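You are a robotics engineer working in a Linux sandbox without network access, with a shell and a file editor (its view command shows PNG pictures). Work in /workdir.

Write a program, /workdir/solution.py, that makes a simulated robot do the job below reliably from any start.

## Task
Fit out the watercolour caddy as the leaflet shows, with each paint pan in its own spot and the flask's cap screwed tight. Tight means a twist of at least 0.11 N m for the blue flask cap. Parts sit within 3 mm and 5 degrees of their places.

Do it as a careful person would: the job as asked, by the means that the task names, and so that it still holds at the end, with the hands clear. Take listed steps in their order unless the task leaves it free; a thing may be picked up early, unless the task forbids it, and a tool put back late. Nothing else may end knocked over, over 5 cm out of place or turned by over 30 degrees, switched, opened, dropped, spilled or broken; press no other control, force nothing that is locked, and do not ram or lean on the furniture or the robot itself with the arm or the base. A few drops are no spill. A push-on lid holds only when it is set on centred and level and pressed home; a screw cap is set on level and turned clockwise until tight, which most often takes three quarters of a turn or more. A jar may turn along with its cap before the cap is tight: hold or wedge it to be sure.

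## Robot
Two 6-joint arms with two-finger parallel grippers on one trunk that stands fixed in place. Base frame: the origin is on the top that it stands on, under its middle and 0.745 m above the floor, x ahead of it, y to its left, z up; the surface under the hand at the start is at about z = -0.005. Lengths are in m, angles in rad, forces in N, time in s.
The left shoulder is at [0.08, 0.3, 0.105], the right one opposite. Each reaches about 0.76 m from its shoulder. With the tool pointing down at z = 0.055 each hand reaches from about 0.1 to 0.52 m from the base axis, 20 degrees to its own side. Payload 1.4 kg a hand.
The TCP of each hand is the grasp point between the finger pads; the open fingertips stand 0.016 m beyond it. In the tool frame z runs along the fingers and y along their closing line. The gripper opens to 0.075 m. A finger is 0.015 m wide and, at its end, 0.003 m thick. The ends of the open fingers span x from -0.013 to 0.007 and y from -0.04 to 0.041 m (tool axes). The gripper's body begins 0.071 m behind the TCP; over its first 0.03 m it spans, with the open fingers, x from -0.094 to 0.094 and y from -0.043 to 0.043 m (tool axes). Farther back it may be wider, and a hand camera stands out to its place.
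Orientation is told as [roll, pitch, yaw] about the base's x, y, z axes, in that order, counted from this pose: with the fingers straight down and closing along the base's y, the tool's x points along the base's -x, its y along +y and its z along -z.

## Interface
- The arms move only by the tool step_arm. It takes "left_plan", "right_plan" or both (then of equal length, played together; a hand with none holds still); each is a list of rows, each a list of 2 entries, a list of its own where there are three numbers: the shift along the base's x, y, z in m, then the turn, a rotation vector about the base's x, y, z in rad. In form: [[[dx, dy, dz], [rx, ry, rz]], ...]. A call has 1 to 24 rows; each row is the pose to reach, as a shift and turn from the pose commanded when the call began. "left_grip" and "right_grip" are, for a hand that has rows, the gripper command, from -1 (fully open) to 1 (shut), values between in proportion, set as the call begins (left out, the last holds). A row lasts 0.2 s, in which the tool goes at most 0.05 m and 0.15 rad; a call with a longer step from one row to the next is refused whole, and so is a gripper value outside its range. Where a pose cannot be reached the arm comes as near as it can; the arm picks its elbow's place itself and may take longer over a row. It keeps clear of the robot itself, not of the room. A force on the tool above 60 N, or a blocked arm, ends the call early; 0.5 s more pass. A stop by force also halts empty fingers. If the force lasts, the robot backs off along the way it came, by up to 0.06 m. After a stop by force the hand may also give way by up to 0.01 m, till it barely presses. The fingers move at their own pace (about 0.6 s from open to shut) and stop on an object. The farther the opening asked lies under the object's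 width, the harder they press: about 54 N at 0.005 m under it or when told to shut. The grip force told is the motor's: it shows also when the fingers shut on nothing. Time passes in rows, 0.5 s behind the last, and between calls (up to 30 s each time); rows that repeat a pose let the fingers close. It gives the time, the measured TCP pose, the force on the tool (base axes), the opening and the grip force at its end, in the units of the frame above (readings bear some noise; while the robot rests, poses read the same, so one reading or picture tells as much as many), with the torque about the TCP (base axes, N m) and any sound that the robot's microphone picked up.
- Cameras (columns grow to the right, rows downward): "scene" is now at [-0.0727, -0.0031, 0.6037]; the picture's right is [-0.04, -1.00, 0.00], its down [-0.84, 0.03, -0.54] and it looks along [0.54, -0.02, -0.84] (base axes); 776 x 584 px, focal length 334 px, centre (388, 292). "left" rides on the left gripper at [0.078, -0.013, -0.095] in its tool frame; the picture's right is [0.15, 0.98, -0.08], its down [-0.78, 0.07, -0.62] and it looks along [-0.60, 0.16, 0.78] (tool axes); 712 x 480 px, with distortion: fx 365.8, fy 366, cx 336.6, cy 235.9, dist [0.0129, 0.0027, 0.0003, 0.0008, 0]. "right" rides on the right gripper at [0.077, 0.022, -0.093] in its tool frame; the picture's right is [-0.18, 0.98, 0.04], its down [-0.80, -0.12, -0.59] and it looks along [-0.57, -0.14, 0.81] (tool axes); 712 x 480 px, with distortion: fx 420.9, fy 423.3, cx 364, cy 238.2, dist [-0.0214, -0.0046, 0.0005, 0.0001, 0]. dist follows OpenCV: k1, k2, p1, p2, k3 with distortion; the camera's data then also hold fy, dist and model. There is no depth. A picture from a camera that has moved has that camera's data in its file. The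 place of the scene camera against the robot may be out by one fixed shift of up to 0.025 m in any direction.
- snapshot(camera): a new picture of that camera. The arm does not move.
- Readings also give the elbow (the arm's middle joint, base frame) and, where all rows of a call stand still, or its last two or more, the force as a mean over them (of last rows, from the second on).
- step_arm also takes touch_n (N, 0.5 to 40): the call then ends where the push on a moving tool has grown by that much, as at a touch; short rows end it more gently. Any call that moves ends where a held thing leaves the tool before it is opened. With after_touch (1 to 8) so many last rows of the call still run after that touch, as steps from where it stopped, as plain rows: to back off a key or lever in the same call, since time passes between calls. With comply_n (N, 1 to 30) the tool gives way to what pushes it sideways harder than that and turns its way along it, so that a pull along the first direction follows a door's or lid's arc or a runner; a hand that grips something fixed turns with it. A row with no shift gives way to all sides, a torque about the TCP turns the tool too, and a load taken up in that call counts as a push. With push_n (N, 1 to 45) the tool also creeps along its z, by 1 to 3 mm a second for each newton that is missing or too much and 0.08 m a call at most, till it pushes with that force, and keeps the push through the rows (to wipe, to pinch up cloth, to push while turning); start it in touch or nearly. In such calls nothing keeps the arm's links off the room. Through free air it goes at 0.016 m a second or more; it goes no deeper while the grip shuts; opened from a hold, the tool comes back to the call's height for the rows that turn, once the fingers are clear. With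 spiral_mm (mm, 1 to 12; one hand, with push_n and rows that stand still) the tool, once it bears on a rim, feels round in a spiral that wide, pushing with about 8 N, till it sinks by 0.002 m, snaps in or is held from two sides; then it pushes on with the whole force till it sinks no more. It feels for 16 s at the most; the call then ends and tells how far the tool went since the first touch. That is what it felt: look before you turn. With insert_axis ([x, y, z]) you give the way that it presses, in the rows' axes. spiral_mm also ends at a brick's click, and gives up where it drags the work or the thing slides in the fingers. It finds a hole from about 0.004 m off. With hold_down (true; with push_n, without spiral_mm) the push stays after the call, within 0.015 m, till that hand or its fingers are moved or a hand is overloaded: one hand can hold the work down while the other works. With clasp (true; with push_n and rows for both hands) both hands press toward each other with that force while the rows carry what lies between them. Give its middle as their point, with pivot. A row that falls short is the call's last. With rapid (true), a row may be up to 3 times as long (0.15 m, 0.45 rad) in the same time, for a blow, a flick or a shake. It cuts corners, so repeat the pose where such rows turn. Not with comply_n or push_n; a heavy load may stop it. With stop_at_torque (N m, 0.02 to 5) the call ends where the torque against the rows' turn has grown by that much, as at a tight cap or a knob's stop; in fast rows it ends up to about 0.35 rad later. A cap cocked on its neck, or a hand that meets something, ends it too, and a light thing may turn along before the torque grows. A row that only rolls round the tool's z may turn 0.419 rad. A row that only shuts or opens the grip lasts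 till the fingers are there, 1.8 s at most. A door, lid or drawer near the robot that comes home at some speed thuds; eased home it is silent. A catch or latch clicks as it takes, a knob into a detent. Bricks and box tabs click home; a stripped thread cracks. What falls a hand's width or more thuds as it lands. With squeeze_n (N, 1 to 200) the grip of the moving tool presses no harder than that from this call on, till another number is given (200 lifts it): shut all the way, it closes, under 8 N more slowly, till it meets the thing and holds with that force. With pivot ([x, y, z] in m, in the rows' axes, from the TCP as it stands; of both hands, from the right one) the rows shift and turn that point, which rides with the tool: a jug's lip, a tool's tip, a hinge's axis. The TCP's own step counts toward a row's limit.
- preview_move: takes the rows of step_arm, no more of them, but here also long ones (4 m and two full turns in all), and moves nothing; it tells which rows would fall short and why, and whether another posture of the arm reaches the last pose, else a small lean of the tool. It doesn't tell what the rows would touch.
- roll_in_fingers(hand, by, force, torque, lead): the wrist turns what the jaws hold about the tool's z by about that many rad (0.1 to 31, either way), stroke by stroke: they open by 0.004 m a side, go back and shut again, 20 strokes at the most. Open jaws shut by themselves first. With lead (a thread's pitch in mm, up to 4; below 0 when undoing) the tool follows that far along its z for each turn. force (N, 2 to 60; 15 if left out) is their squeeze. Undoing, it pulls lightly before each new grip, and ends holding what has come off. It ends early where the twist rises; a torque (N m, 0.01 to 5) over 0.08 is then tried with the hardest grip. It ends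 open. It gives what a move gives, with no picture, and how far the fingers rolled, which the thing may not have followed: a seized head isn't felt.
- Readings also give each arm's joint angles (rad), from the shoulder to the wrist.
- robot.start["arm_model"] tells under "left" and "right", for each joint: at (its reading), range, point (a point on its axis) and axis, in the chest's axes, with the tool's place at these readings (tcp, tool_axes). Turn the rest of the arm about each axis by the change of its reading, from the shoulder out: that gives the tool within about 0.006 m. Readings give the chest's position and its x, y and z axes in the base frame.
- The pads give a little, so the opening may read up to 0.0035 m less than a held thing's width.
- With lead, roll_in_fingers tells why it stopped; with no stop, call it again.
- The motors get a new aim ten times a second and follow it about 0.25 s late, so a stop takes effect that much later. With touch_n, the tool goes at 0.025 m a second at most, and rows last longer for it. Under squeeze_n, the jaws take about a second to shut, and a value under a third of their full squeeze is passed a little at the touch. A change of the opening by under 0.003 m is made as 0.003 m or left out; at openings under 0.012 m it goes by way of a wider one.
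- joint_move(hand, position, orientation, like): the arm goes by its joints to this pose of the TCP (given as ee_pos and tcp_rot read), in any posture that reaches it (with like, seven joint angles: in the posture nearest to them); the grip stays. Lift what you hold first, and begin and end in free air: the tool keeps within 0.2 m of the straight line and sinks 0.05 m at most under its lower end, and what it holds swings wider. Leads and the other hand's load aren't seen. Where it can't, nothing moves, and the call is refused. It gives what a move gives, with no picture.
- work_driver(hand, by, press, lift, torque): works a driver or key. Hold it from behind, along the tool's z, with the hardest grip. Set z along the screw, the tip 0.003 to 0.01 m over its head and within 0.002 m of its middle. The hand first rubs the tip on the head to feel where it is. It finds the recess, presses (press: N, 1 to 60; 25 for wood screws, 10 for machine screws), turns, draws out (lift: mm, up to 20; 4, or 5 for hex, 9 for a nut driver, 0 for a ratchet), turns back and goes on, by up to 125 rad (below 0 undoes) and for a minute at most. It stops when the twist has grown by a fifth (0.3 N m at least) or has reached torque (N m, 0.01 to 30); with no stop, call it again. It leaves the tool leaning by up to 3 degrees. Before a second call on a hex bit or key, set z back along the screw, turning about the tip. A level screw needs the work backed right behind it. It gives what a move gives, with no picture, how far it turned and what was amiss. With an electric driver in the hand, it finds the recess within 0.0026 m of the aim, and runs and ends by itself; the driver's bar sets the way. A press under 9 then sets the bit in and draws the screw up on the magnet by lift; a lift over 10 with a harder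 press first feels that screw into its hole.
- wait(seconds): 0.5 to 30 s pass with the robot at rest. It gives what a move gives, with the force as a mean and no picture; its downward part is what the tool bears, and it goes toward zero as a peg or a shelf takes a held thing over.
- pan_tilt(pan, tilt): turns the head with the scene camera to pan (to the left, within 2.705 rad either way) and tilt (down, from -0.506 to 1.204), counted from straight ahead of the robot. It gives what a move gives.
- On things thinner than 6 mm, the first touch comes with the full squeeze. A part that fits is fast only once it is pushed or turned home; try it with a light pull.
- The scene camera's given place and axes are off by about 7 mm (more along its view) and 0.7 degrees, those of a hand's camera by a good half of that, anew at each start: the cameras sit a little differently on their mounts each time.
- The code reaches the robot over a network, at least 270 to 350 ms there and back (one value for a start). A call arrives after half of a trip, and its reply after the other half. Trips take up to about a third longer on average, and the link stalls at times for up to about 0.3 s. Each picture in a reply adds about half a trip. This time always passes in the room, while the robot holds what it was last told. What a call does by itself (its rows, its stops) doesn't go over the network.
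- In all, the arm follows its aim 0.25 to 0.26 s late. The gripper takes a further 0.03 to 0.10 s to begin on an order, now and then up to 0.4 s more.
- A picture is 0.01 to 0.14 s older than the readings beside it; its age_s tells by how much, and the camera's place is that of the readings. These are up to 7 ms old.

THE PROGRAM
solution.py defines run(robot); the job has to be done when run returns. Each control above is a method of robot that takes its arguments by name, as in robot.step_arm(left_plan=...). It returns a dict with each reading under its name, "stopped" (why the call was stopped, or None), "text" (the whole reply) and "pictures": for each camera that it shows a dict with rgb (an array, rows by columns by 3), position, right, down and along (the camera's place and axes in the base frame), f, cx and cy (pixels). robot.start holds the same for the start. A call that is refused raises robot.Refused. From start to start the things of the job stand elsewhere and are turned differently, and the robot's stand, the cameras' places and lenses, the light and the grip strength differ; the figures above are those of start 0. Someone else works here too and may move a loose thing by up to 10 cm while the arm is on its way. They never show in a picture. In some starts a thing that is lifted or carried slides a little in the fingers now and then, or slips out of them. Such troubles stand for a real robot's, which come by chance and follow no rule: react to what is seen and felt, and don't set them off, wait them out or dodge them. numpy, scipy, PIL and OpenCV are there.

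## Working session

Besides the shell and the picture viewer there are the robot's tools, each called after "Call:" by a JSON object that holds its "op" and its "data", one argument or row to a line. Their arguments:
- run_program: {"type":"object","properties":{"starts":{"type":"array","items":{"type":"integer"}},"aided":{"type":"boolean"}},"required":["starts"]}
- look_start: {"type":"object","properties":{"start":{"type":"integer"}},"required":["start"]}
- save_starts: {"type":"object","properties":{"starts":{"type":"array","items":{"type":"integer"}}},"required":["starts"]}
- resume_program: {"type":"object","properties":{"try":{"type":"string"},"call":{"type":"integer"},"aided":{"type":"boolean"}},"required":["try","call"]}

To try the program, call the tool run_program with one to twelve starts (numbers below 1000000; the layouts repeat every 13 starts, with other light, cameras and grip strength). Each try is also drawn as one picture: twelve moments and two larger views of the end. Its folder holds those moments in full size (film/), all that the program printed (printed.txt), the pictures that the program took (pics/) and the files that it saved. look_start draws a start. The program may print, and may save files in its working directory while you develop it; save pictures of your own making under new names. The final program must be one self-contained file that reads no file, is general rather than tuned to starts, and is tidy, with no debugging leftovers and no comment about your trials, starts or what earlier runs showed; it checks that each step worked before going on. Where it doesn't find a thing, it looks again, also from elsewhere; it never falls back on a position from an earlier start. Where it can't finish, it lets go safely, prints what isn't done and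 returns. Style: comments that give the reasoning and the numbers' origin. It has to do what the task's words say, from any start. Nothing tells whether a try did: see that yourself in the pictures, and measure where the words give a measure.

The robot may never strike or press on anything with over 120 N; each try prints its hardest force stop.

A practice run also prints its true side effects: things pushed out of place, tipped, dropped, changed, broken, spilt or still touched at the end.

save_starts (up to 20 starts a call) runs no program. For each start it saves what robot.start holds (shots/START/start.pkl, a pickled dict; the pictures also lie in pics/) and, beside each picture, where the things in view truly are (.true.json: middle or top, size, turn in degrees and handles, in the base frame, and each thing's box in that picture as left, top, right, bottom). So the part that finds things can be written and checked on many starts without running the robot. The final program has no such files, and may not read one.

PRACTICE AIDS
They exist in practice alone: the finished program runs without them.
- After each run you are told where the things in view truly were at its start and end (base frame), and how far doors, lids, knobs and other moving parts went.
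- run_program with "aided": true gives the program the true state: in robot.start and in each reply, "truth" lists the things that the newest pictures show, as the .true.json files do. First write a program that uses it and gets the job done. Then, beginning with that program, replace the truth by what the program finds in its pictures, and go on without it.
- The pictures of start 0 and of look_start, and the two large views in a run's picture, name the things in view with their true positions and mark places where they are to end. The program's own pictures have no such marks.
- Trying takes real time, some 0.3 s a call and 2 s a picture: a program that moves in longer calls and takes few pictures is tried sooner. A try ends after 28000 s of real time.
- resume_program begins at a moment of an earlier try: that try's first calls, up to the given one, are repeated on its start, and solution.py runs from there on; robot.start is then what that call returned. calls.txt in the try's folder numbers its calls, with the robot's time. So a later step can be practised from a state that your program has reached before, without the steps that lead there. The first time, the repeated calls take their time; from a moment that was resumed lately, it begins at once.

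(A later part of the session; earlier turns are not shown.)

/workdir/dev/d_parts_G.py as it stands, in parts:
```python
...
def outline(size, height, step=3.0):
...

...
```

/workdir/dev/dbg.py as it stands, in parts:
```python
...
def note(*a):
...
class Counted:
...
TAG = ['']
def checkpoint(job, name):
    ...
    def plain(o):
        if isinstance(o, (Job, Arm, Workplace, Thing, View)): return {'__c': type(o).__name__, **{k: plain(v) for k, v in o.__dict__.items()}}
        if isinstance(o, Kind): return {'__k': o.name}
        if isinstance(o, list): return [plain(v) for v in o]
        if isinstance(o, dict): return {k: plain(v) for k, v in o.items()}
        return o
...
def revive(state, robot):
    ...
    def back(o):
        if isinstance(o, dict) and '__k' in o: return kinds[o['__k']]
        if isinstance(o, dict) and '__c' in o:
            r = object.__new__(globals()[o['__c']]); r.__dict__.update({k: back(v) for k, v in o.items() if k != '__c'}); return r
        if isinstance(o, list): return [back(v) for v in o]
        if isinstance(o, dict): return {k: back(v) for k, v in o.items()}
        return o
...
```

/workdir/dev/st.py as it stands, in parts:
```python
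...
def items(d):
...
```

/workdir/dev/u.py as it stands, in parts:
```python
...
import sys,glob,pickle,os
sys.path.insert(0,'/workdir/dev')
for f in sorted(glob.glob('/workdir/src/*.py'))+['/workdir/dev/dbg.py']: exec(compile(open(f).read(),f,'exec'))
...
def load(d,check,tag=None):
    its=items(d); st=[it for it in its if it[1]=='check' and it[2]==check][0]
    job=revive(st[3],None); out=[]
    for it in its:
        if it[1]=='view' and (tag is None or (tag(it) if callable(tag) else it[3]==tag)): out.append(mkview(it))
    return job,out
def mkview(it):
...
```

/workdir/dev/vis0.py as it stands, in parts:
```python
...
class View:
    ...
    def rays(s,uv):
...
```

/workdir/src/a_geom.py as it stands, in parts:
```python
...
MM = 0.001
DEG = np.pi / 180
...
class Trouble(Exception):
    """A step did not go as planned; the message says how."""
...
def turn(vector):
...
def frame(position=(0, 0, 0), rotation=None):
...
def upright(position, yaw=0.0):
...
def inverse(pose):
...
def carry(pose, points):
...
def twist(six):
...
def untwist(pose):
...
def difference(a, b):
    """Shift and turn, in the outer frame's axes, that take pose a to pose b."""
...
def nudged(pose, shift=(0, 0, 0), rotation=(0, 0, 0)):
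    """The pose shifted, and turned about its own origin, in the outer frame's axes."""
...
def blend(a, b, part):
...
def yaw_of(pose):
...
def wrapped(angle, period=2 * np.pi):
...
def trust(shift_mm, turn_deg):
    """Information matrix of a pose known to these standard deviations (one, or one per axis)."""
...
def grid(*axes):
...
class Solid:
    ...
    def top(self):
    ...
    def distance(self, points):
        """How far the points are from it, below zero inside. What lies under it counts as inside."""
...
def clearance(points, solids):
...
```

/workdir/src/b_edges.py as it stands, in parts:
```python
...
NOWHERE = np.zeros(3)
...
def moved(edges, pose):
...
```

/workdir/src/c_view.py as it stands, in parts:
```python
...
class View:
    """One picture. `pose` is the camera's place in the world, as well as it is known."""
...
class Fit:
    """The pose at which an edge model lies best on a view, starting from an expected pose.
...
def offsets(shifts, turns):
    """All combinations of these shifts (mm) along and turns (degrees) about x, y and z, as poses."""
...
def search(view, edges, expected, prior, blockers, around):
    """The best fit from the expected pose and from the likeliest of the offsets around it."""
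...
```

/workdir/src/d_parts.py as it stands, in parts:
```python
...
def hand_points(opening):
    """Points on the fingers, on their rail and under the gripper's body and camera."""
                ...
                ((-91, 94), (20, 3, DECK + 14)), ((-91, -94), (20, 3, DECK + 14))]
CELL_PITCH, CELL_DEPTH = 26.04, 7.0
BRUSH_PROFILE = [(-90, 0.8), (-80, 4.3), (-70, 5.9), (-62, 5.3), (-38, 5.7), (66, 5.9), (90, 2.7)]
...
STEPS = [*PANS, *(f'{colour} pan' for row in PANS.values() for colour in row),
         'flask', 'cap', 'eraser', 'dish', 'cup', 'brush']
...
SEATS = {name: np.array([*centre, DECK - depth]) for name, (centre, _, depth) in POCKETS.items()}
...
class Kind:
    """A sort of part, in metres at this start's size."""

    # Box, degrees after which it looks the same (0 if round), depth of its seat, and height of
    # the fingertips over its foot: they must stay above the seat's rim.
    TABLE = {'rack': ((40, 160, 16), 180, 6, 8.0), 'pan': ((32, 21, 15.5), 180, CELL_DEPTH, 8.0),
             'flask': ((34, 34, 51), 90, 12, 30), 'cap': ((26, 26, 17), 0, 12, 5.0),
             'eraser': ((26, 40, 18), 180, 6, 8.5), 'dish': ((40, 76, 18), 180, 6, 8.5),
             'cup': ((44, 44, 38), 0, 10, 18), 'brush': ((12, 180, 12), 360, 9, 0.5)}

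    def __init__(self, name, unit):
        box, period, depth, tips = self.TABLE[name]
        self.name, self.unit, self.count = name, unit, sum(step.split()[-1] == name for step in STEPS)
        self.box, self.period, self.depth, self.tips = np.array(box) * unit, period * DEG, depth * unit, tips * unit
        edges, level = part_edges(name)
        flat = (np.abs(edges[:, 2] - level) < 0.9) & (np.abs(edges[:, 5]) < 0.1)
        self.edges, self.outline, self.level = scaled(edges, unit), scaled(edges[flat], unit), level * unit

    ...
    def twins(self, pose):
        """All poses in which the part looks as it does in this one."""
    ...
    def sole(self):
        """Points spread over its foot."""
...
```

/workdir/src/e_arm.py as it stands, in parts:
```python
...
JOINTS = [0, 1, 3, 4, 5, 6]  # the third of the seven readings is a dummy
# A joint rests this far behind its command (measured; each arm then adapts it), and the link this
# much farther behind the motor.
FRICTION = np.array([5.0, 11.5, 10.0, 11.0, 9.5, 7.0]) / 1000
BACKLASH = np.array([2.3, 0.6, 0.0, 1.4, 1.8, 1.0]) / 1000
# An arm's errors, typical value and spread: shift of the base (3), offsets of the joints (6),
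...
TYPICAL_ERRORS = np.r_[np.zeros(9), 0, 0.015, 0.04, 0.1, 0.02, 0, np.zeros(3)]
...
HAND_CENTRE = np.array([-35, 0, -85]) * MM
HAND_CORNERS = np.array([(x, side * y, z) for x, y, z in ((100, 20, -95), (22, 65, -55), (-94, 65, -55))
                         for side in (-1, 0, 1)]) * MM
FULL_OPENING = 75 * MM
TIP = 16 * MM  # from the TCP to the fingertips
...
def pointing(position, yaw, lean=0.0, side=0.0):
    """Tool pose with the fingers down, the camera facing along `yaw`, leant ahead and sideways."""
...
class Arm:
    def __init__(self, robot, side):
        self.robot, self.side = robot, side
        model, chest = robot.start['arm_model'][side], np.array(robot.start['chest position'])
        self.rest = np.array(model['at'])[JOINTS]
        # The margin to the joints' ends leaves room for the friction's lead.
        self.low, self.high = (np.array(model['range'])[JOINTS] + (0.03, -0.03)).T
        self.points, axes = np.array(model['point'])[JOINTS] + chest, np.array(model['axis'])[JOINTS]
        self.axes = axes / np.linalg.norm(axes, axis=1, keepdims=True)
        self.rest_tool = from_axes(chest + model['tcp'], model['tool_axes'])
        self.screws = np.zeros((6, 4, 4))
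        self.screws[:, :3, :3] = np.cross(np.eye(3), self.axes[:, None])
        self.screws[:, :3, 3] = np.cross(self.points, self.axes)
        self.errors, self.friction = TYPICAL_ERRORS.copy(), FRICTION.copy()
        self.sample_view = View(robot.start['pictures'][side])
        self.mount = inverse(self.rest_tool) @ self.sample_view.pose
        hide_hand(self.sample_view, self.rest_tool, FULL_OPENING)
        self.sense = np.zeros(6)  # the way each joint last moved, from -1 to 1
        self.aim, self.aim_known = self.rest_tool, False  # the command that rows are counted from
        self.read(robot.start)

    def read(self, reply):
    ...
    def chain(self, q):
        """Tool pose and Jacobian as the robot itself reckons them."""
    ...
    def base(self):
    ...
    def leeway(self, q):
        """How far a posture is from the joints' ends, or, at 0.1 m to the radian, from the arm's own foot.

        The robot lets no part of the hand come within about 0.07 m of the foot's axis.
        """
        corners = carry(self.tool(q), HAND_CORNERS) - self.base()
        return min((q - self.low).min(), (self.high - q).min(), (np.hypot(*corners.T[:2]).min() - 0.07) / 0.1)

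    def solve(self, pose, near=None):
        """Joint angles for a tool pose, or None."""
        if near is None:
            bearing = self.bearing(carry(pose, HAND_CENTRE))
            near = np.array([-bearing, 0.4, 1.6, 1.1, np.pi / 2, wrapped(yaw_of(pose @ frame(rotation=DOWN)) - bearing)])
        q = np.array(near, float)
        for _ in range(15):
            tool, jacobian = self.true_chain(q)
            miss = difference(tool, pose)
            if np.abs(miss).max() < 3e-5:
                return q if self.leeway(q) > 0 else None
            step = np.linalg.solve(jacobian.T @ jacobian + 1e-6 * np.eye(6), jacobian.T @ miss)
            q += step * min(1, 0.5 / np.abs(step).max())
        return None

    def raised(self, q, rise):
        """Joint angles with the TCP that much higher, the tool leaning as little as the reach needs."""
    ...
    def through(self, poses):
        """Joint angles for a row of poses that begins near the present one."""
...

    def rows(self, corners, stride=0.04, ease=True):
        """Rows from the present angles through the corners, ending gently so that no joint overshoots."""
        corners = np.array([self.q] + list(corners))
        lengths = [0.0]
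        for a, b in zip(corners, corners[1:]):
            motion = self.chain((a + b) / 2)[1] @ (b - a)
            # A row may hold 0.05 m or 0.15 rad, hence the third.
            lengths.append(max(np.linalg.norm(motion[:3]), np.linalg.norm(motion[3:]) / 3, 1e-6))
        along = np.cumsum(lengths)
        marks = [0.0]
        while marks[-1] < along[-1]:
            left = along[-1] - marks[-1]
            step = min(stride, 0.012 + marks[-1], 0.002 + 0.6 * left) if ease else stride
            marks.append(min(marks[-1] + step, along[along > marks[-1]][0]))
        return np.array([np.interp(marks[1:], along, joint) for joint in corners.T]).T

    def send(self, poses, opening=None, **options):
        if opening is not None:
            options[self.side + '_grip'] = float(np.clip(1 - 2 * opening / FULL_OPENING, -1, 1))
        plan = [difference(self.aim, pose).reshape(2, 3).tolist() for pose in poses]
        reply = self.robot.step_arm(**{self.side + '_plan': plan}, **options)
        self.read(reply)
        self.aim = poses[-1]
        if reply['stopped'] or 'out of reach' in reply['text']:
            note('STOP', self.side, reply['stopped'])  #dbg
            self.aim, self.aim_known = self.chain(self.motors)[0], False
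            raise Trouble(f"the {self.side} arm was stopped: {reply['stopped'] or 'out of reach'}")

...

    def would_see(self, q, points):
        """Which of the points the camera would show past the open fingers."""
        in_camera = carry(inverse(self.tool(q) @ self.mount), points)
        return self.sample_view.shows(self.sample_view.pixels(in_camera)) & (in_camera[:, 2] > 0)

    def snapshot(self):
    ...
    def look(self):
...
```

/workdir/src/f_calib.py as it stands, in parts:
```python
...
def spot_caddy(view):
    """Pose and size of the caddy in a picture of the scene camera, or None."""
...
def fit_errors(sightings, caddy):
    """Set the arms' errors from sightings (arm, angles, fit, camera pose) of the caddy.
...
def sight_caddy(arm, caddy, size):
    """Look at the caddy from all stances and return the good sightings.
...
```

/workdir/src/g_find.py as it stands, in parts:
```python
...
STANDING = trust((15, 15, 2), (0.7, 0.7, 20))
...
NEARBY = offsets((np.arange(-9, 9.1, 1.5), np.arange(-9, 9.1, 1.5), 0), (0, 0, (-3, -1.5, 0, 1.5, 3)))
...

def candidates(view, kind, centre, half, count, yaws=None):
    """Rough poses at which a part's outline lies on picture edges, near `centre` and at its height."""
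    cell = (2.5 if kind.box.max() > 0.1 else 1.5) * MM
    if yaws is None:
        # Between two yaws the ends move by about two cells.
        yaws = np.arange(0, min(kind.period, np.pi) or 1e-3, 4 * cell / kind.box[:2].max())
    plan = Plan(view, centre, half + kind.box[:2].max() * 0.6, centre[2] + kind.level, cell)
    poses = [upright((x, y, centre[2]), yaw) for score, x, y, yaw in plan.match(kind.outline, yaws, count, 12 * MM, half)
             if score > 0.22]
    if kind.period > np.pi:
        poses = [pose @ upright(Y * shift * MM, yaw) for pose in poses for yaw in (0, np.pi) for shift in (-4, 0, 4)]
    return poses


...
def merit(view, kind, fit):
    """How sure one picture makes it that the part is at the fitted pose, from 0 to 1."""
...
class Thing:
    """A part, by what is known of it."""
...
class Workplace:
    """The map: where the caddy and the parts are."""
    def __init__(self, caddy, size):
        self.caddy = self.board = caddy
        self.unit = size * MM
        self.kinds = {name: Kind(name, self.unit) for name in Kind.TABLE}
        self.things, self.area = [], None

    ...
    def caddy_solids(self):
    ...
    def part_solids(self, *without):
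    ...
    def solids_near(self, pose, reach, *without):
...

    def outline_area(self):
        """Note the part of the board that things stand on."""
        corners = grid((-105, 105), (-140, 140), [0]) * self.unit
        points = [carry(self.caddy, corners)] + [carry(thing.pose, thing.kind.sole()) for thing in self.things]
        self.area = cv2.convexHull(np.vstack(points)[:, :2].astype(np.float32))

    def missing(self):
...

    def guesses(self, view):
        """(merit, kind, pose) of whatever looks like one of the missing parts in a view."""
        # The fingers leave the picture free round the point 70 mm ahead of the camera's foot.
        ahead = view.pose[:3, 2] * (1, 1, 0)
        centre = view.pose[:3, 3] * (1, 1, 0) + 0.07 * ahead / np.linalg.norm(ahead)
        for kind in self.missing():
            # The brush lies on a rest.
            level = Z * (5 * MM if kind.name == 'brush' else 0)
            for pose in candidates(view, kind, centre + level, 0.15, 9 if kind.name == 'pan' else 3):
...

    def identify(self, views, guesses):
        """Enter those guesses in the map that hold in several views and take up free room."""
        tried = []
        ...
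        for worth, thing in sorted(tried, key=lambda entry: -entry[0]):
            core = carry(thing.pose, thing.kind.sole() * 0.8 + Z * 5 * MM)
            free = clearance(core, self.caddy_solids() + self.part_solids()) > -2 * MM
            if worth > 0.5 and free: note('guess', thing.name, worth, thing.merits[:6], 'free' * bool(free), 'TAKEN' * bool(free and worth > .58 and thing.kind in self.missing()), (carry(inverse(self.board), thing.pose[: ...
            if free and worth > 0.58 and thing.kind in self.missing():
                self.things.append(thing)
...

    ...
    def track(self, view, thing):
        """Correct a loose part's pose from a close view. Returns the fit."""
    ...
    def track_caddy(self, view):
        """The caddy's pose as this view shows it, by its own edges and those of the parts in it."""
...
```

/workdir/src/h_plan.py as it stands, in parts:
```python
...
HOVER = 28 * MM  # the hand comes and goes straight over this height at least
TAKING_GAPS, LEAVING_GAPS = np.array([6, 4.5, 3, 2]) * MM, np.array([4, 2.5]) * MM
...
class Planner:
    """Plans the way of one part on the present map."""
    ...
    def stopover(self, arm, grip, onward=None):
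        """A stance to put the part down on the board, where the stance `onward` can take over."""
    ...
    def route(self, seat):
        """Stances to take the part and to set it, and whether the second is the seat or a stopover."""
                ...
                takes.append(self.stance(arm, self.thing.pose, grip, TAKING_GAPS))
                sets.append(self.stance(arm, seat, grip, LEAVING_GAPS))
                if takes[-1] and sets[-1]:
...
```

```bash
cd /workdir && python3 - <<'E'
def sub(f,a,b,n=1):
    s=open(f).read(); assert a in s,(f,a); open(f,'w').write(s.replace(a,b) if n==0 else s.replace(a,b,n))
def between(f,a,b,new):
    s=open(f).read(); i=s.index(a); j=s.index(b,i) if b else len(s); open(f,'w').write(s[:i]+new+s[j:])
open('dev/ed.py','w').write('''def sub(f,a,b,n=1):
    f='/workdir/src/'+f; s=open(f).read(); assert a in s,(f,a); open(f,'w').write(s.replace(a,b) if n==0 else s.replace(a,b,n))
def between(f,a,b,new):
    f='/workdir/src/'+f; s=open(f).read(); i=s.index(a); j=s.index(b,i) if b else len(s); open(f,'w').write(s[:i]+new+s[j:])
''')
f='src/e_arm.py'
between(f,'# A joint rests this far','BACKLASH =','''# A joint rests this far behind its command, the shoulder the more the farther it reaches (per m),
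# and the link this much farther behind the motor. All were measured in small moves to and fro.
FRICTION = np.array([6.3, 2.0, 9.0, 10.0, 10.5, 7.5]) / 1000
FRICTION_BY_REACH = np.array([0, 33, 0, 0, 0, 0]) / 1000
''')
between(f,'HAND_CORNERS =','FULL_OPENING =','''HAND_CORNERS = np.vstack([grid([100], (-20, 0, 20), [-95]), grid((22, -36, -94), (-65, 0, 65), [-55])]) * MM
''')
sub(f,"self.errors, self.friction = TYPICAL_ERRORS.copy(), FRICTION.copy()","self.errors = TYPICAL_ERRORS.copy()")
between(f,"        The robot lets no part","    def solve",'''        The robot keeps the hand about 0.07 m from the foot's axis and 0.11 m from its middle.
        """
        corners = carry(self.chain(q)[0], HAND_CORNERS) - (*self.points[0, :2], 0.04)
        room = min(np.hypot(*corners.T[:2]).min() - 0.07, np.linalg.norm(corners, axis=1).min() - 0.11)
        return min((q - self.low).min(), (self.high - q).min(), room / 0.1)

''')
between(f,"    def send(","    def would_see",'''    def lose_aim(self):
        self.aim, self.aim_known = self.chain(self.motors)[0], False

    def send(self, poses, opening=None, **options):
        if opening is not None:
            options[self.side + '_grip'] = float(np.clip(1 - 2 * opening / FULL_OPENING, -1, 1))
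        plan = [difference(self.aim, pose).reshape(2, 3).tolist() for pose in poses]
        reply = self.robot.step_arm(**{self.side + '_plan': plan}, **options)
        self.read(reply)
        self.aim = poses[-1]
        if reply['stopped'] or 'out of reach' in reply['text']:
            note('STOP', self.side, reply['stopped'])  #dbg
            self.lose_aim()
        if reply['stopped'] or np.linalg.norm((self.chain(self.motors)[0] - poses[-1])[:3, 3]) > 30 * MM:
            raise Trouble(f"the {self.side} arm was stopped: {reply['stopped'] or 'it fell short'}")

    def rest_where_it_is(self, opening=None, **options):
        """Stop pushing on anything, and set the fingers."""
        self.send([self.chain(self.motors)[0]], opening, **options)
        note('grip', self.side, 'w %.1f' % (self.opening * 1e3), self.force, self.moment)  #dbg

    def play(self, rows, free=True, **options):
        """Play rows of joint angles, leading each joint by its friction while it moves.

        After a move through free air, what is left of the error corrects the command.
        """
        start, goal, lead, commands = self.q, rows[-1], np.zeros(6), []
        for before, q in zip([start, *rows], [*rows, goal]):
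            self.sense, lead = np.clip((self.sense, lead) + (q - before) / 0.002, -1, 1)
            reach = np.linalg.norm((self.chain(q)[0][:3, 3] - self.points[0])[:2])
            commands.append(q + BACKLASH * self.sense + lead * (FRICTION + FRICTION_BY_REACH * reach))
        poses = [self.aim]
        for command in commands + [goal + BACKLASH * self.sense]:
            last, pose = poses[-1], self.chain(command)[0]
            step = difference(last, pose)
            parts = int(max(np.linalg.norm(step[:3]) / 0.048, np.linalg.norm(step[3:]) / 0.145)) + 1
            poses += [blend(last, pose, (part + 1) / parts) for part in range(parts)]
        for chunk in np.array_split(poses[1:], (len(poses) + 22) // 24):
            self.send(chunk, **options)
        miss = self.q - goal
        note('play', self.side, len(poses), free, (miss * 1e3).round(1), (difference(self.tool(goal), self.tool()) * 1e3).round(1), self.force, 'w %.1f' % (self.opening * 1e3))  #dbg
        if free:
            # A joint that was hardly driven may rest anywhere within its friction, which tells nothing.
            driven = (np.abs(lead) == 1) & (np.abs(goal - start) > 0.03)
            within = np.clip(miss, -0.02, 0.02)
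            shift = self.chain(self.q)[1] @ (miss - within + driven * within * (0.25 if self.aim_known else 1.0))
            self.aim, self.aim_known = nudged(self.aim, shift[:3], shift[3:]), self.aim_known or driven.sum() > 3

    def move(self, corners, stride=0.04, **options):
        self.play(self.rows(corners, stride), **options)

    def settle(self, pose, **options):
        """Go to a nearby pose, and again if the joints' friction leaves more than their usual 1 mm."""
        for _ in range(3):
            self.move(self.through([pose]), 0.02, **options)
            miss = difference(pose, self.tool())
            if np.linalg.norm(miss[:3] * (1, 1, 0.6)) < 1.2 * MM and np.linalg.norm(miss[3:]) < 0.8 * DEG:
                break

''')
sub(f,"    def rows(self, corners, stride=0.04, ease=True):","    def rows(self, corners, stride):")
sub(f," if ease else stride","")
sub(f,"rest_where_it_is","relax")

f='src/d_parts.py'
sub(f,"CELL_PITCH, CELL_DEPTH = 26.04, 7.0","CELL_PITCH, CELL_DEPTH = 26.04, 6.0")
between(f,"    TABLE = {","    def __init__",'''    TABLE = {'rack': ((40, 160, 16), 180, 6, 9.0), 'pan': ((32, 21, 15.5), 180, CELL_DEPTH, 8.5),
             'flask': ((34, 34, 51), 90, 12, 20), 'cap': ((26, 26, 17), 0, 12, 5.0),
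             'eraser': ((26, 40, 18), 180, 6, 9.5), 'dish': ((40, 76, 18), 180, 6, 9.5),
             'cup': ((44, 44, 38), 0, 10, 16), 'brush': ((12, 180, 12), 360, 9, 0.5)}

''')

f='src/g_find.py'
between(f,"    def guesses(","    def identify",'''    def has_room(self, kind, pose):
        """Whether a part could stand there, beside what is known and in front of the leaflet."""
        core = carry(pose, kind.sole() * 0.8 + Z * 5 * MM)
        return (clearance(core, self.caddy_solids() + self.part_solids()) > -2 * MM
                and carry(inverse(self.board), pose[:3, 3])[0] < LEAFLET - 0.015)

    def guesses(self, view):
        """(merit, kind, pose) of whatever looks like one of the missing parts in a view."""
        for kind in self.missing():
            # The brush lies on a rest.
            level = Z * (5 * MM if kind.name == 'brush' else 0)
            poses = candidates(view, kind, gaze(view.pose) + level, GAZE_RADIUS, 20)
            for pose in [pose for pose in poses if self.has_room(kind, pose)][:{'pan': 9, 'brush': 12}.get(kind.name, 3)]:
                fit = Fit(view, kind.edges, pose, STANDING)
                yield merit(view, kind, fit), kind, fit.pose

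''')
between(f,"            core = carry(thing.pose","            if worth > 0.5 and free","            free = self.has_room(thing.kind, thing.pose)\n")
sub(f,"worth > .58","worth > .62"); sub(f,"worth > 0.58","worth > 0.62")
sub(f,'''

def candidates(''','''LEAFLET = 0.215  # the leaflet stands this far beyond the caddy's middle, behind the parts
GAZE_RADIUS = 0.16


def gaze(camera):
    """The middle of what a hand camera shows of the board. The fingers fill its lower corners."""
    ray = camera[:3, :3] @ (0, -0.3, 1)
    return camera[:3, 3] - ray * camera[2, 3] / ray[2]


def candidates(''')
E
cat > src/i_job.py <<'E'
# ---------------------------------------------------------------- the job

SQUEEZE = 25
IN_HAND = trust((2, 0.7, 2), (0.7, 2, 0.7))
SLIPS = offsets((np.arange(-6, 6.1), 0, np.arange(-6, 6.1)), (0, np.arange(-12, 12.1, 3), 0))


class Job:
    def __init__(self, robot):
        self.robot, self.arms = robot, [Arm(robot, side) for side in ('left', 'right')]
        self.map, self.busy = None, None
        self.load, self.grip, self.held = None, None, None  # the part in hand, its grip and its pose in the tool

    # -------------------------------------------------- getting about

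    def park(self, arm):
        bearing = 60 * DEG * np.sign(arm.base()[1])
        self.travel(arm, arm.solve(pointing(arm.base() + turn(Z * bearing) @ (0.2, 0, 0.13), bearing)))
        self.busy = None

    def travel(self, arm, goal, **options):
        """Go up, across above everything on the board, and down. The other arm makes way first."""
        if self.busy not in (None, arm):
            self.park(self.busy)
        self.busy = arm
        # Until all is found, reckon with the flask on top of the caddy.
        tallest = (max(solid.top() for solid in self.map.caddy_solids() + self.map.part_solids(self.load))
                   if self.map and not self.map.missing() else 0.085)
        height = tallest + 18 * MM + TIP + (self.load.kind.tips if self.load else 0)
        corners = [arm.raised(q, height - arm.tool(q)[2, 3]) for q in (arm.q, goal)]
        if min(arm.leeway(q) for q in np.linspace(*corners, 12)[1:-1]) < -0.01:
            # The camera would swing through the arm's foot, so the hand turns farther out.
            bearing = -np.mean(corners, 0)[0]
            corners.insert(1, arm.solve(pointing(arm.base() + turn(Z * bearing) @ (0.24, 0, height), bearing)))
        arm.move(corners + [goal], **options)

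    # -------------------------------------------------- looking

    def calibrate(self):
        for arm in self.arms:
            self.park(arm)
        self.robot.pan_tilt(pan=0.0, tilt=1.0)
        caddy, size = spot_caddy(View(self.robot.snapshot(camera='scene')['pictures']['scene']))
        self.truth0 = self.robot.truth  #dbg
        sightings = []
        for arm in self.arms:
            sightings += sight_caddy(arm, caddy, size)
            self.park(arm)
        self.map = Workplace(caddy, size * fit_errors(sightings, caddy)[0])

    def lookouts(self):
        """Postures all over the board, with the fingers above the tallest part and clear of the leaflet."""
        for arm in self.arms:
            for radius, roll, lean in grid(np.arange(0.16, 0.5, 0.05), np.arange(-1.5, 1.6, 0.75), (-0.2, 0.05, 0.3)):
                ahead = arm.solve(pointing(arm.base() + (radius, 0, 0.122), roll, lean))
                for swing in np.arange(-1.5, 1.5, 0.05 / radius) if ahead is not None else ():
                    q = ahead + swing * np.eye(6)[0]
                    tool = arm.tool(q)
                    if (tool[0, 3] > 0.16 and tool[1, 3] * np.sign(arm.base()[1]) > -0.05
                            and carry(inverse(self.map.board) @ tool, HAND_CORNERS)[:, 0].max() < LEAFLET - 0.015):
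                        yield arm, q

    def look_at(self, spots, times):
        """Take as few pictures as show each spot that many times, from new places each time."""
        postures = list(self.lookouts())
        cameras = np.array([arm.tool(q) @ arm.mount for arm, q in postures])
        marks = spots[:, None] + np.vstack([grid((-15, 15), (-15, 15), [10]), 50 * Z]) * MM
        shown = np.array([arm.would_see(q, marks.reshape(-1, 3)).reshape(len(spots), -1).all(1)
                          & (np.linalg.norm(spots - gaze(camera), axis=1) < GAZE_RADIUS - 0.015)
                          for (arm, q), camera in zip(postures, cameras)])
        # Of two views that show the same, the nearer is better.
        worth = shown / np.linalg.norm(spots - cameras[:, None, :3, 3], axis=2)
        for eye in self.map.eyes:
            worth[np.linalg.norm(cameras[:, :3, 3] - eye, axis=1) < 0.04] *= 0.8
        wanted, chosen = np.full(len(spots), times), []
        while (worth @ wanted).max() > 0:
            chosen.append((worth @ wanted).argmax())
            wanted = (wanted - shown[chosen[-1]]).clip(0)
            self.map.eyes.append(cameras[chosen[-1], :3, 3])
            worth[np.linalg.norm(cameras[:, :3, 3] - self.map.eyes[-1], axis=1) < 0.05] = 0
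        views = []
        while chosen:
            chosen.sort(key=lambda i: (postures[i][0] is self.busy, -np.abs(postures[i][1] - postures[i][0].q).sum()))
            arm, q = postures[chosen.pop()]
            self.travel(arm, q, opening=FULL_OPENING)
            views.append(arm.look())
        return views

    def survey(self, spots):
        """Look for the missing parts at these spots. A second round passes over what the first has found."""
        TAG[0] = 'survey'  #dbg
        views = self.look_at(spots, 3)
        for _ in range(2):
            self.map.identify(views, [guess for view in views for guess in self.map.guesses(view)])

    # -------------------------------------------------- taking and setting

    def hover(self, stance, thing):
        """Go above a stance, high enough to clear all around by 12 mm, and take a picture."""
        arm, tool = stance.arm, stance.pose @ stance.grip.tool
        points = carry(tool, hand_points(stance.grip.width if self.load else FULL_OPENING))
        if self.load:
            points = np.vstack([points, carry(stance.pose, thing.kind.sole())])
        solids = self.map.solids_near(stance.pose, 0.15, self.load)
        rise = HOVER
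        while clearance(points + rise * Z, solids) < 12 * MM:
            rise += 2 * MM
        self.travel(arm, arm.raised(arm.solve(tool), rise), opening=None if self.load else FULL_OPENING)
        return arm.look()

    def take(self, thing, stance):
        arm, grip, kind = stance.arm, stance.grip, thing.kind
        TAG[0] = 'take ' + thing.name  #dbg
        view = self.hover(stance, thing)
        fit = self.map.track(view, thing)
        if fit.quality < 0.5:
            raise Trouble(f'the {thing.name} is not where it was')
        for other in self.map.things:
            if other is not thing and not other.seated and clearance(thing.pose[None, :3, 3], other.solids()) < 0.045:
                self.map.track(view, other)
        stance = Planner(self.map, self.arms, thing).stance(arm, thing.pose, grip, TAKING_GAPS, stance.pose)
        if not stance:
            raise Trouble(f'there is no room for the fingers at the {thing.name}')
        tool = stance.pose @ grip.tool
        arm.settle(nudged(tool, Z * (kind.box[2] - kind.tips + 6 * MM)), opening=grip.width + 2 * stance.gap)
        for _ in range(2):
            arm.move(arm.through([tool]), 0.008, free=False)
            if abs(arm.tool()[2, 3] - tool[2, 3]) < 1.5 * MM:
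                break
        if arm.tool()[2, 3] - tool[2, 3] > 3 * MM:
            raise Trouble(f'the fingers did not get down beside the {thing.name}')
        arm.relax(0, squeeze_n=SQUEEZE)
        if not -4.5 * MM < arm.opening - grip.width < 2 * MM:
            raise Trouble(f'the fingers did not close on the {thing.name}')
        # The fingers centre and square the part; along them it stays where it stood.
        stray = untwist(inverse(arm.tool()) @ tool) * (1, 0, 1, 0, 1, 0)
        note('stray', thing.name, (stray * 1e3).round(1), 'gap', stance.gap, 'cost', stance.cost, 'dw %.1f' % ((arm.opening - grip.width) * 1e3))  #dbg
        self.load, self.grip, self.held = thing, grip, twist(stray) @ inverse(grip.tool)

    def release(self, gap):
        arm = self.busy
        arm.relax()
        arm.relax(self.grip.width + 2 * gap)
        self.load = None
        arm.move([arm.raised(arm.q, rise * HOVER) for rise in (0.5, 1.3)], 0.015)

    def sight_load(self, view):
        """Measure how the part lies in the fingers now."""
        tool = self.busy.tool()
        fit = search(view, moved(self.load.kind.edges, self.held), tool, IN_HAND, (), SLIPS)
        note('held', self.load.name, fit.quality, fit.seen, (untwist(inverse(tool) @ fit.pose) * 1e3).round(1))  #dbg
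        if fit.quality > 0.4:
            self.held = inverse(tool) @ fit.pose @ self.held
        self.load.pose = tool @ self.held

    def sight_seat(self, view, stance, name):
        """Measure the part and its seat in one picture, so that the camera's errors cancel."""
        self.sight_load(view)
        seat, period = self.map.track_caddy(view) @ frame(SEATS[name] * self.map.unit), self.load.kind.period
        # The turn about the vertical that was planned among the part's twins.
        turned = yaw_of(inverse(seat) @ stance.pose)
        return seat @ upright(NOWHERE, turned - (wrapped(turned, period) if period else 0))

    def set_down(self, stance):
        arm, thing = stance.arm, self.load
        TAG[0] = 'down ' + thing.name  #dbg
        self.sight_load(self.hover(stance, thing))
        tool = stance.pose @ inverse(self.held)
        arm.move(arm.through([nudged(tool, height * MM * Z) for height in (10, -3)]), 0.008, free=False)
        self.release(stance.gap)
        thing.pose = stance.pose

    def way_in(self, seat, corner):
        """Tool poses that lead the part into its pocket by one corner, given by its signs in the caddy.

        A pocket leaves 0.6 mm a side, and the arm is good to about 2 mm. So the part comes down
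        tilted and 2.5 mm short, with that corner 4 mm lower. The soft arm then draws the corner against
        the pocket's walls, levels the part and presses it down, each with about 4 N.
        """
        kind = self.load.kind
        toward = seat[:3, :3].T @ self.map.caddy[:3, :3] @ (*corner, 0) * (1, 1, 0)
        low_point = toward * kind.box / 2 * (1 if kind.period else np.sqrt(0.5))
        tilt = np.cross(Z, toward * 4 * MM / kind.box)
        # Row, and there: mm toward the corner, mm over the rim, share of the tilt.
        keys = np.array([(0, -2.5, 4, 1), (3, -2.5, -4.5, 1), (7, 5.5, -5, 1), (12, 4, -6, 0), (15, 1, -kind.depth / MM - 3, 0)])
        rows = np.array([np.interp(np.arange(16), keys[:, 0], column) for column in keys.T[1:]]).T
        return [seat @ frame(low_point + (toward * ahead + Z * height) * MM, turn(tilt * share)) @ frame(-low_point)
                @ inverse(self.held) for ahead, height, share in rows]

    def insert(self, stance, name):
        arm, thing = stance.arm, self.load
        TAG[0] = 'insert ' + name  #dbg
        seat = self.sight_seat(self.hover(stance, thing), stance, name)
        corners = [(0, 0)] if name in ('cap', 'brush') else [(1, 1), (-1, 1), (1, -1), (-1, -1)]
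        leeways = [arm.solve(nudged(self.way_in(seat, corner)[0], 5 * MM * Z), arm.q) for corner in corners]
        corners = [corner for corner, q in zip(corners, leeways) if q is not None and arm.leeway(q) > 0.02]
        for corner, share in zip(corners * 3, (0.45, 0.55, 0.7)):
            arm.settle(self.way_in(seat, corner)[0])
            seat = self.sight_seat(arm.look(), stance, name)
            way = self.way_in(seat, corner)
            if np.linalg.norm(difference(arm.tool(), way[0])[:2]) > 1.5 * MM:
                arm.settle(way[0])
            arm.play(arm.through(way[1:]), free=False)
            left = (inverse(seat) @ arm.tool() @ self.held)[2, 3]
            note('PRESSED', name, corner, (untwist(inverse(seat) @ arm.tool() @ self.held) * 1e3).round(1), arm.force)  #dbg
            if left < share * thing.kind.depth or name == 'cap':
                return
            arm.move([arm.raised(arm.q, thing.kind.depth - left + 8 * MM)], 0.008)
        raise Trouble(f'the {name} did not go in')

    def screw(self):
        arm = self.busy
        for _ in range(3):
            reply = self.robot.roll_in_fingers(hand=arm.side, by=12, force=20, torque=0.16, lead=2)
            arm.read(reply)
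            note('ROLLED', arm.motors, arm.opening, (arm.tool() @ self.held)[:3, 3] - self.map.seat('cap')[:3, 3], {k: v for k, v in reply.items() if not k.startswith(('left', 'right', 'text', 'chest', 'truth'))})
            break
        arm.lose_aim()

    def check(self, thing, name):
        arm, kind = self.busy, thing.kind
        arm.relax(FULL_OPENING)
        thing.pose, thing.name = self.map.seat(name), name
        TAG[0] = 'check ' + name  #dbg
        view = arm.look()
        seat = self.map.track_caddy(view) @ frame(SEATS[name] * self.map.unit)
        fit = search(view, kind.edges[kind.edges[:, 2] > kind.depth * (kind.name not in ('brush', 'cap'))], seat, trust((4, 4, 1), (1, 1, 3)), self.map.part_solids(thing), NEARBY)
        note('SEATED', name, fit.quality, fit.seen, (untwist(inverse(seat) @ fit.pose) * 1e3).round(1), true_offset(self, name))
        thing.pose, thing.seated = self.map.seat(name), True

    def fit_in(self, name):
        thing = min((thing for thing in self.map.things if not thing.seated and thing.name in (name, name.split()[-1])),
                    key=lambda thing: np.linalg.norm(thing.pose[:3, 3] - self.map.seat(name)[:3, 3]), default=None)
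        if thing is None:
            raise Trouble(f'the {name} has not been found')
        self.target = thing
        for _ in range(3):
            take, put, final = Planner(self.map, self.arms, thing).route(self.map.seat(name))
            note('ROUTE', name, take.arm.side, final, take.cost, put.cost, take.grip.cost, take.grip.width)  #dbg
            self.take(thing, take)
            if final:
                self.insert(put, name)
                if name == 'cap':
                    checkpoint(self, 'cap on')
                    self.screw()
                self.release(put.gap)
                return self.check(thing, name)
            self.set_down(put)

    def recover(self):
        arm, thing = self.busy, self.target
        if self.load and arm.opening > self.grip.width - 4.5 * MM:
            arm.relax()
        if self.load and arm.opening > self.grip.width - 4.5 * MM:
            return self.set_down(Planner(self.map, self.arms, thing).stopover(arm, self.grip))
        where = (arm.tool() if self.load else thing.pose)[:3, 3] * (1, 1, 0)
        self.load = None
        arm.relax(arm.opening + 5 * MM)
        if thing in self.map.things:
            self.map.things.remove(thing)
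        spots = self.map.spots()
        self.survey(np.vstack([where, spots[np.linalg.norm(spots - where, axis=1) < 0.11]]))
E
python3 - <<'E'
import sys; sys.path.insert(0,'/workdir/dev')
from ed import *
sub('g_find.py',"self.things, self.area = [], None","self.things, self.area, self.eyes = [], None, []  # eyes: where the camera has searched from")
sub('g_find.py',"    def outline_area(self):",'''    def spots(self):
        """Points all over the board beside and behind the caddy."""
        spots = carry(self.board, grid(np.arange(-0.09, 0.18, 0.05), np.arange(-0.8, 0.8, 0.05), [0]))
        return spots[(np.abs(spots[:, 1]) < 0.51) & (self.caddy_solids()[0].distance(spots) > 0.01)]

    def outline_area(self):''')
sub('h_plan.py',"                sets.append(self.stance(arm, seat, grip, LEAVING_GAPS))","""                # The cap is turned by the wrist's last joint, so it must not lean in the fingers.
                sets.append(None if self.kind.name == 'cap' and grip.cost else self.stance(arm, seat, grip, LEAVING_GAPS))""")
E
cat >> dev/dbg.py <<'E'
def true_offset(job, name):
    T = job.robot.truth or (); c = [t for t in T if 'caddy' in t['name']]
    key = {'far': 'rack', 'near': 'rack'}.get(name.split()[0], name.replace(' pan', ' paint'))
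    if not c: return None
    c = c[0]; C = upright((*c['centre'][:2], c['foot_top_z'][0]), np.radians(c['yaw'] + 90))
    o = [(((carry(inverse(C), (*t['centre'][:2], t['foot_top_z'][0])) - SEATS[name] * job.map.unit) * 1e3).round(1), t['tilt']) for t in T if key in t['name']]
    return ('TRUE', *min(o, key=lambda e: np.linalg.norm(e[0]))) if o else None
E
sed -i 's/if isinstance(o, list): return \[plain(v) for v in o\]/if isinstance(o, Grip): return {"__g": tuple(o)}\n        if isinstance(o, list): return [plain(v) for v in o]/; s/        if isinstance(o, list): return \[back(v) for v in o\]/        if isinstance(o, dict) and "__g" in o: return Grip(*o["__g"])\n        if isinstance(o, list): return [back(v) for v in o]/' dev/dbg.py
sed -i 's/^    return job$/    for k in ("load", "target"):\n        if getattr(job, k, None): setattr(job, k, min(job.map.things, key=lambda t: np.abs(t.pose - getattr(job, k).pose).sum()))\n    return job/' dev/dbg.py
cat > dev/x3.py <<'E'
def run(robot):
    cv2.setNumThreads(1)
    job = Job(Counted(robot)); job.calibrate(); checkpoint(job, 'calib')
    job.survey(job.map.spots()); job.map.outline_area(); checkpoint(job, 'survey')
    print('missing', [k.name for k in job.map.missing()])
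    for name in STEPS:
        for _ in range(2):
            try: job.fit_in(name); break
            except Trouble as e:
                print(_CALLS[0], name, str(e)[:150]); note('TROUBLE', e); checkpoint(job, 'trouble')
                try: job.recover()
                except Trouble as e: print('again', e); return
        checkpoint(job, name)
    job.park(job.busy)
E
cat > dev/fake.py <<'E'
from u import *
TR=pickle.load(open('/workdir/dev/truth.pkl','rb'))
class Fake:
    def __init__(s,n): s.start=pickle.load(open(f'/workdir/shots/{n}/start.pkl','rb')); s.truth=None
def fake_job(n):
    job=Job(Fake(n)); tr=TR[n%13]; c=tr['walnut watercolour caddy']
    for a in job.arms:
        a.errors[2]=-c['foot_top_z'][0]; a.log=[]
        def play(rows,free=True,a=a,**o): a.log.append(np.array(rows)); a.q=rows[-1]
        a.play=play; a.look=lambda a=a: (a.side,a.q)
    job.map=m=Workplace(upright((*c['centre'][:2],0),np.radians(c['yaw']+90)),c['size'][0]/.28)
    return job,tr
def fill(job,tr):
    m=job.map
    for n,t in tr.items():
        for key,kn in (('rack','rack'),('paint','pan'),('flask','flask'),('eraser','eraser'),('dish','dish'),('cup','cup')):
            if key in n:
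                k=m.kinds[kn]; th=Thing(k,upright((*t['centre'][:2],0),np.radians(t['yaw']+(90 if (t['size'][0]>t['size'][1])!=(k.box[0]>k.box[1]) else 0))))
                if kn=='pan': th.name=n.split()[0]+' pan'
                m.things.append(th); break
    for kn,p in dict(eraser=(68,-488,0),dish=(-30,-505,0),cup=(158,-490,0),cap=(5,-425,0),brush=(160,230,6)).items():
        if m.kinds[kn] in m.missing(): m.things.append(Thing(m.kinds[kn],m.caddy@frame(np.array(p)*m.unit)))
if __name__=='__main__':
  import time
  for n in range(0,13,2):
    job,tr=fake_job(n); t=time.time()
    for a in job.arms: job.park(a)
    S=job.map.spots(); L=job.look_at(S,3); fill(job,tr); A={a.side:a for a in job.arms}
    cov=[sum(A[s].would_see(q,carry(th.pose,th.kind.outline[:,:3])).mean()>.7 and np.linalg.norm(gaze(A[s].tool(q)@A[s].mount)-th.pose[:3,3])<GAZE_RADIUS for s,q in L) for th in job.map.things]
    out=[]
    for a in job.arms:
        Q=np.vstack(a.log[1:]); P=np.array([carry(inverse(job.map.board)@a.tool(q),hand_points(.075)) for q in Q])
        out+=[a.side,sum(b==a.side for b,_ in L),len(Q),'X %.0f z %.0f lee %.2f'%(P[...,0].max()*1e3,P[...,2].min()*1e3,min(a.leeway(q) for q in Q))]
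    print(n,len(S),*out,np.sort(cov)[:5],'%.1fs'%(time.time()-t))
E
OMP_NUM_THREADS=1 python3 dev/fake.py 2>&1 | tail
```

```text
0 88 left 12 135 X 185 z 99 lee 0.01 right 18 215 X 177 z 98 lee 0.01 [2 3 3 3 4] 0.8s
2 87 left 15 152 X 211 z 103 lee 0.02 right 15 204 X 245 z 96 lee 0.03 [3 4 4 4 4] 0.9s
4 100 left 17 247 X 186 z 102 lee 0.02 right 15 181 X 197 z 101 lee 0.07 [3 3 3 4 5] 0.8s
6 106 left 16 200 X 210 z 99 lee 0.06 right 17 202 X 192 z 97 lee 0.02 [3 4 4 4 4] 0.9s
8 102 left 16 177 X 177 z 101 lee 0.04 right 17 218 X 174 z 99 lee 0.03 [4 4 4 5 5] 0.8s
10 85 left 11 138 X 195 z 97 lee 0.10 right 16 198 X 200 z 98 lee 0.04 [3 3 3 4 4] 0.8s
12 101 left 16 201 X 205 z 102 lee 0.02 right 15 218 X 212 z 98 lee 0.02 [3 3 4 4 4] 0.8s
```

```bash
cd /workdir && ls runs/010_start52/pics | head -3; python3 - <<'E'
import cv2,glob,numpy as np
ims=[]
for d in ('010_start52','010_start54','009_start45','009_start47'):
    f=sorted(glob.glob(f'runs/{d}/pics/*scene.png'))[-1]; print(f); im=cv2.imread(f); ims.append(cv2.resize(im[40:300,330:720],None,fx=2,fy=2,interpolation=cv2.INTER_CUBIC))
cv2.imwrite('v/a.jpg',np.vstack([np.hstack(ims[:2]),np.hstack(ims[2:])]))
E
```

```text
000_left.json
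000_left.png
000_right.json
runs/010_start52/pics/005_scene.png
runs/010_start54/pics/005_scene.png
runs/009_start45/pics/005_scene.png
runs/009_start47/pics/005_scene.png
```

View /workdir/v/a.jpg

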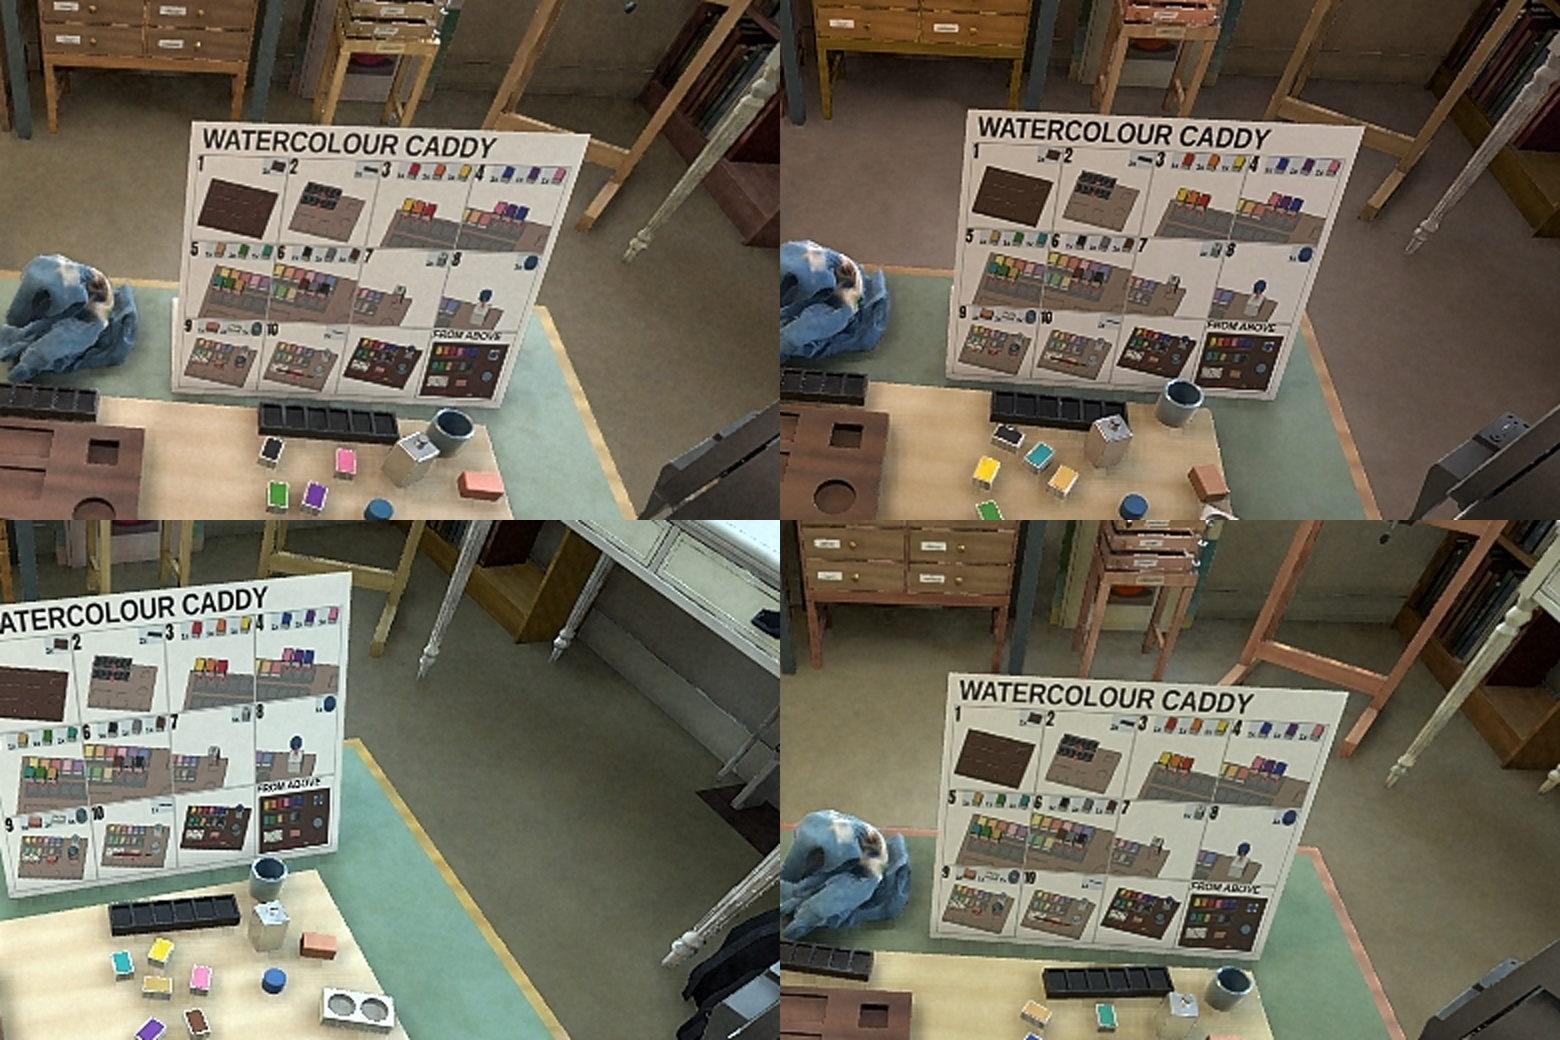

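```bash
cd /workdir && cat > /tmp/l.py <<'E'
import sys; sys.path.insert(0,'/workdir/dev')
from fake import *
import json
for d,n,P in (('010_start52',52,[(192,121),(590,134),(171,389),(498,406)]),('010_start54',54,[(188,110),(584,127),(166,378),(495,399)]),('009_start47',47,[(169,153),(568,172),(151,416),(480,439)])):
    j=json.load(open(f'runs/{d}/pics/005_scene.json')); c=TR[n%13]['walnut watercolour caddy']; C=upright((*c['centre'][:2],0),np.radians(c['yaw']+90))
    R=np.array([j['right'],j['down'],j['along']]).T; o=np.array(j['position']); px=np.array(P)/2+(330,40); rays=np.c_[(px-(j['cx'],j['cy']))/j['f'],np.ones(4)]@R.T
    B=[o+r*(-.005-o[2])/r[2] for r in rays[2:]]; t=np.linalg.lstsq(np.c_[-rays[0],rays[1]],B[1]-B[0],rcond=None)[0]
    print((carry(inverse(C),np.array(B+[o+rays[0]*t[0],o+rays[1]*t[1]]))*1e3).round().tolist())
E
python3 /tmp/l.py
```

```text
[[220.0, -168.0, -5.0], [243.0, -603.0, -5.0], [375.0, -160.0, 263.0], [398.0, -595.0, 264.0]]
[[216.0, -214.0, -5.0], [224.0, -642.0, -5.0], [371.0, -211.0, 256.0], [379.0, -639.0, 257.0]]
[[204.0, -151.0, -5.0], [194.0, -574.0, -5.0], [357.0, -153.0, 254.0], [347.0, -575.0, 254.0]]
```

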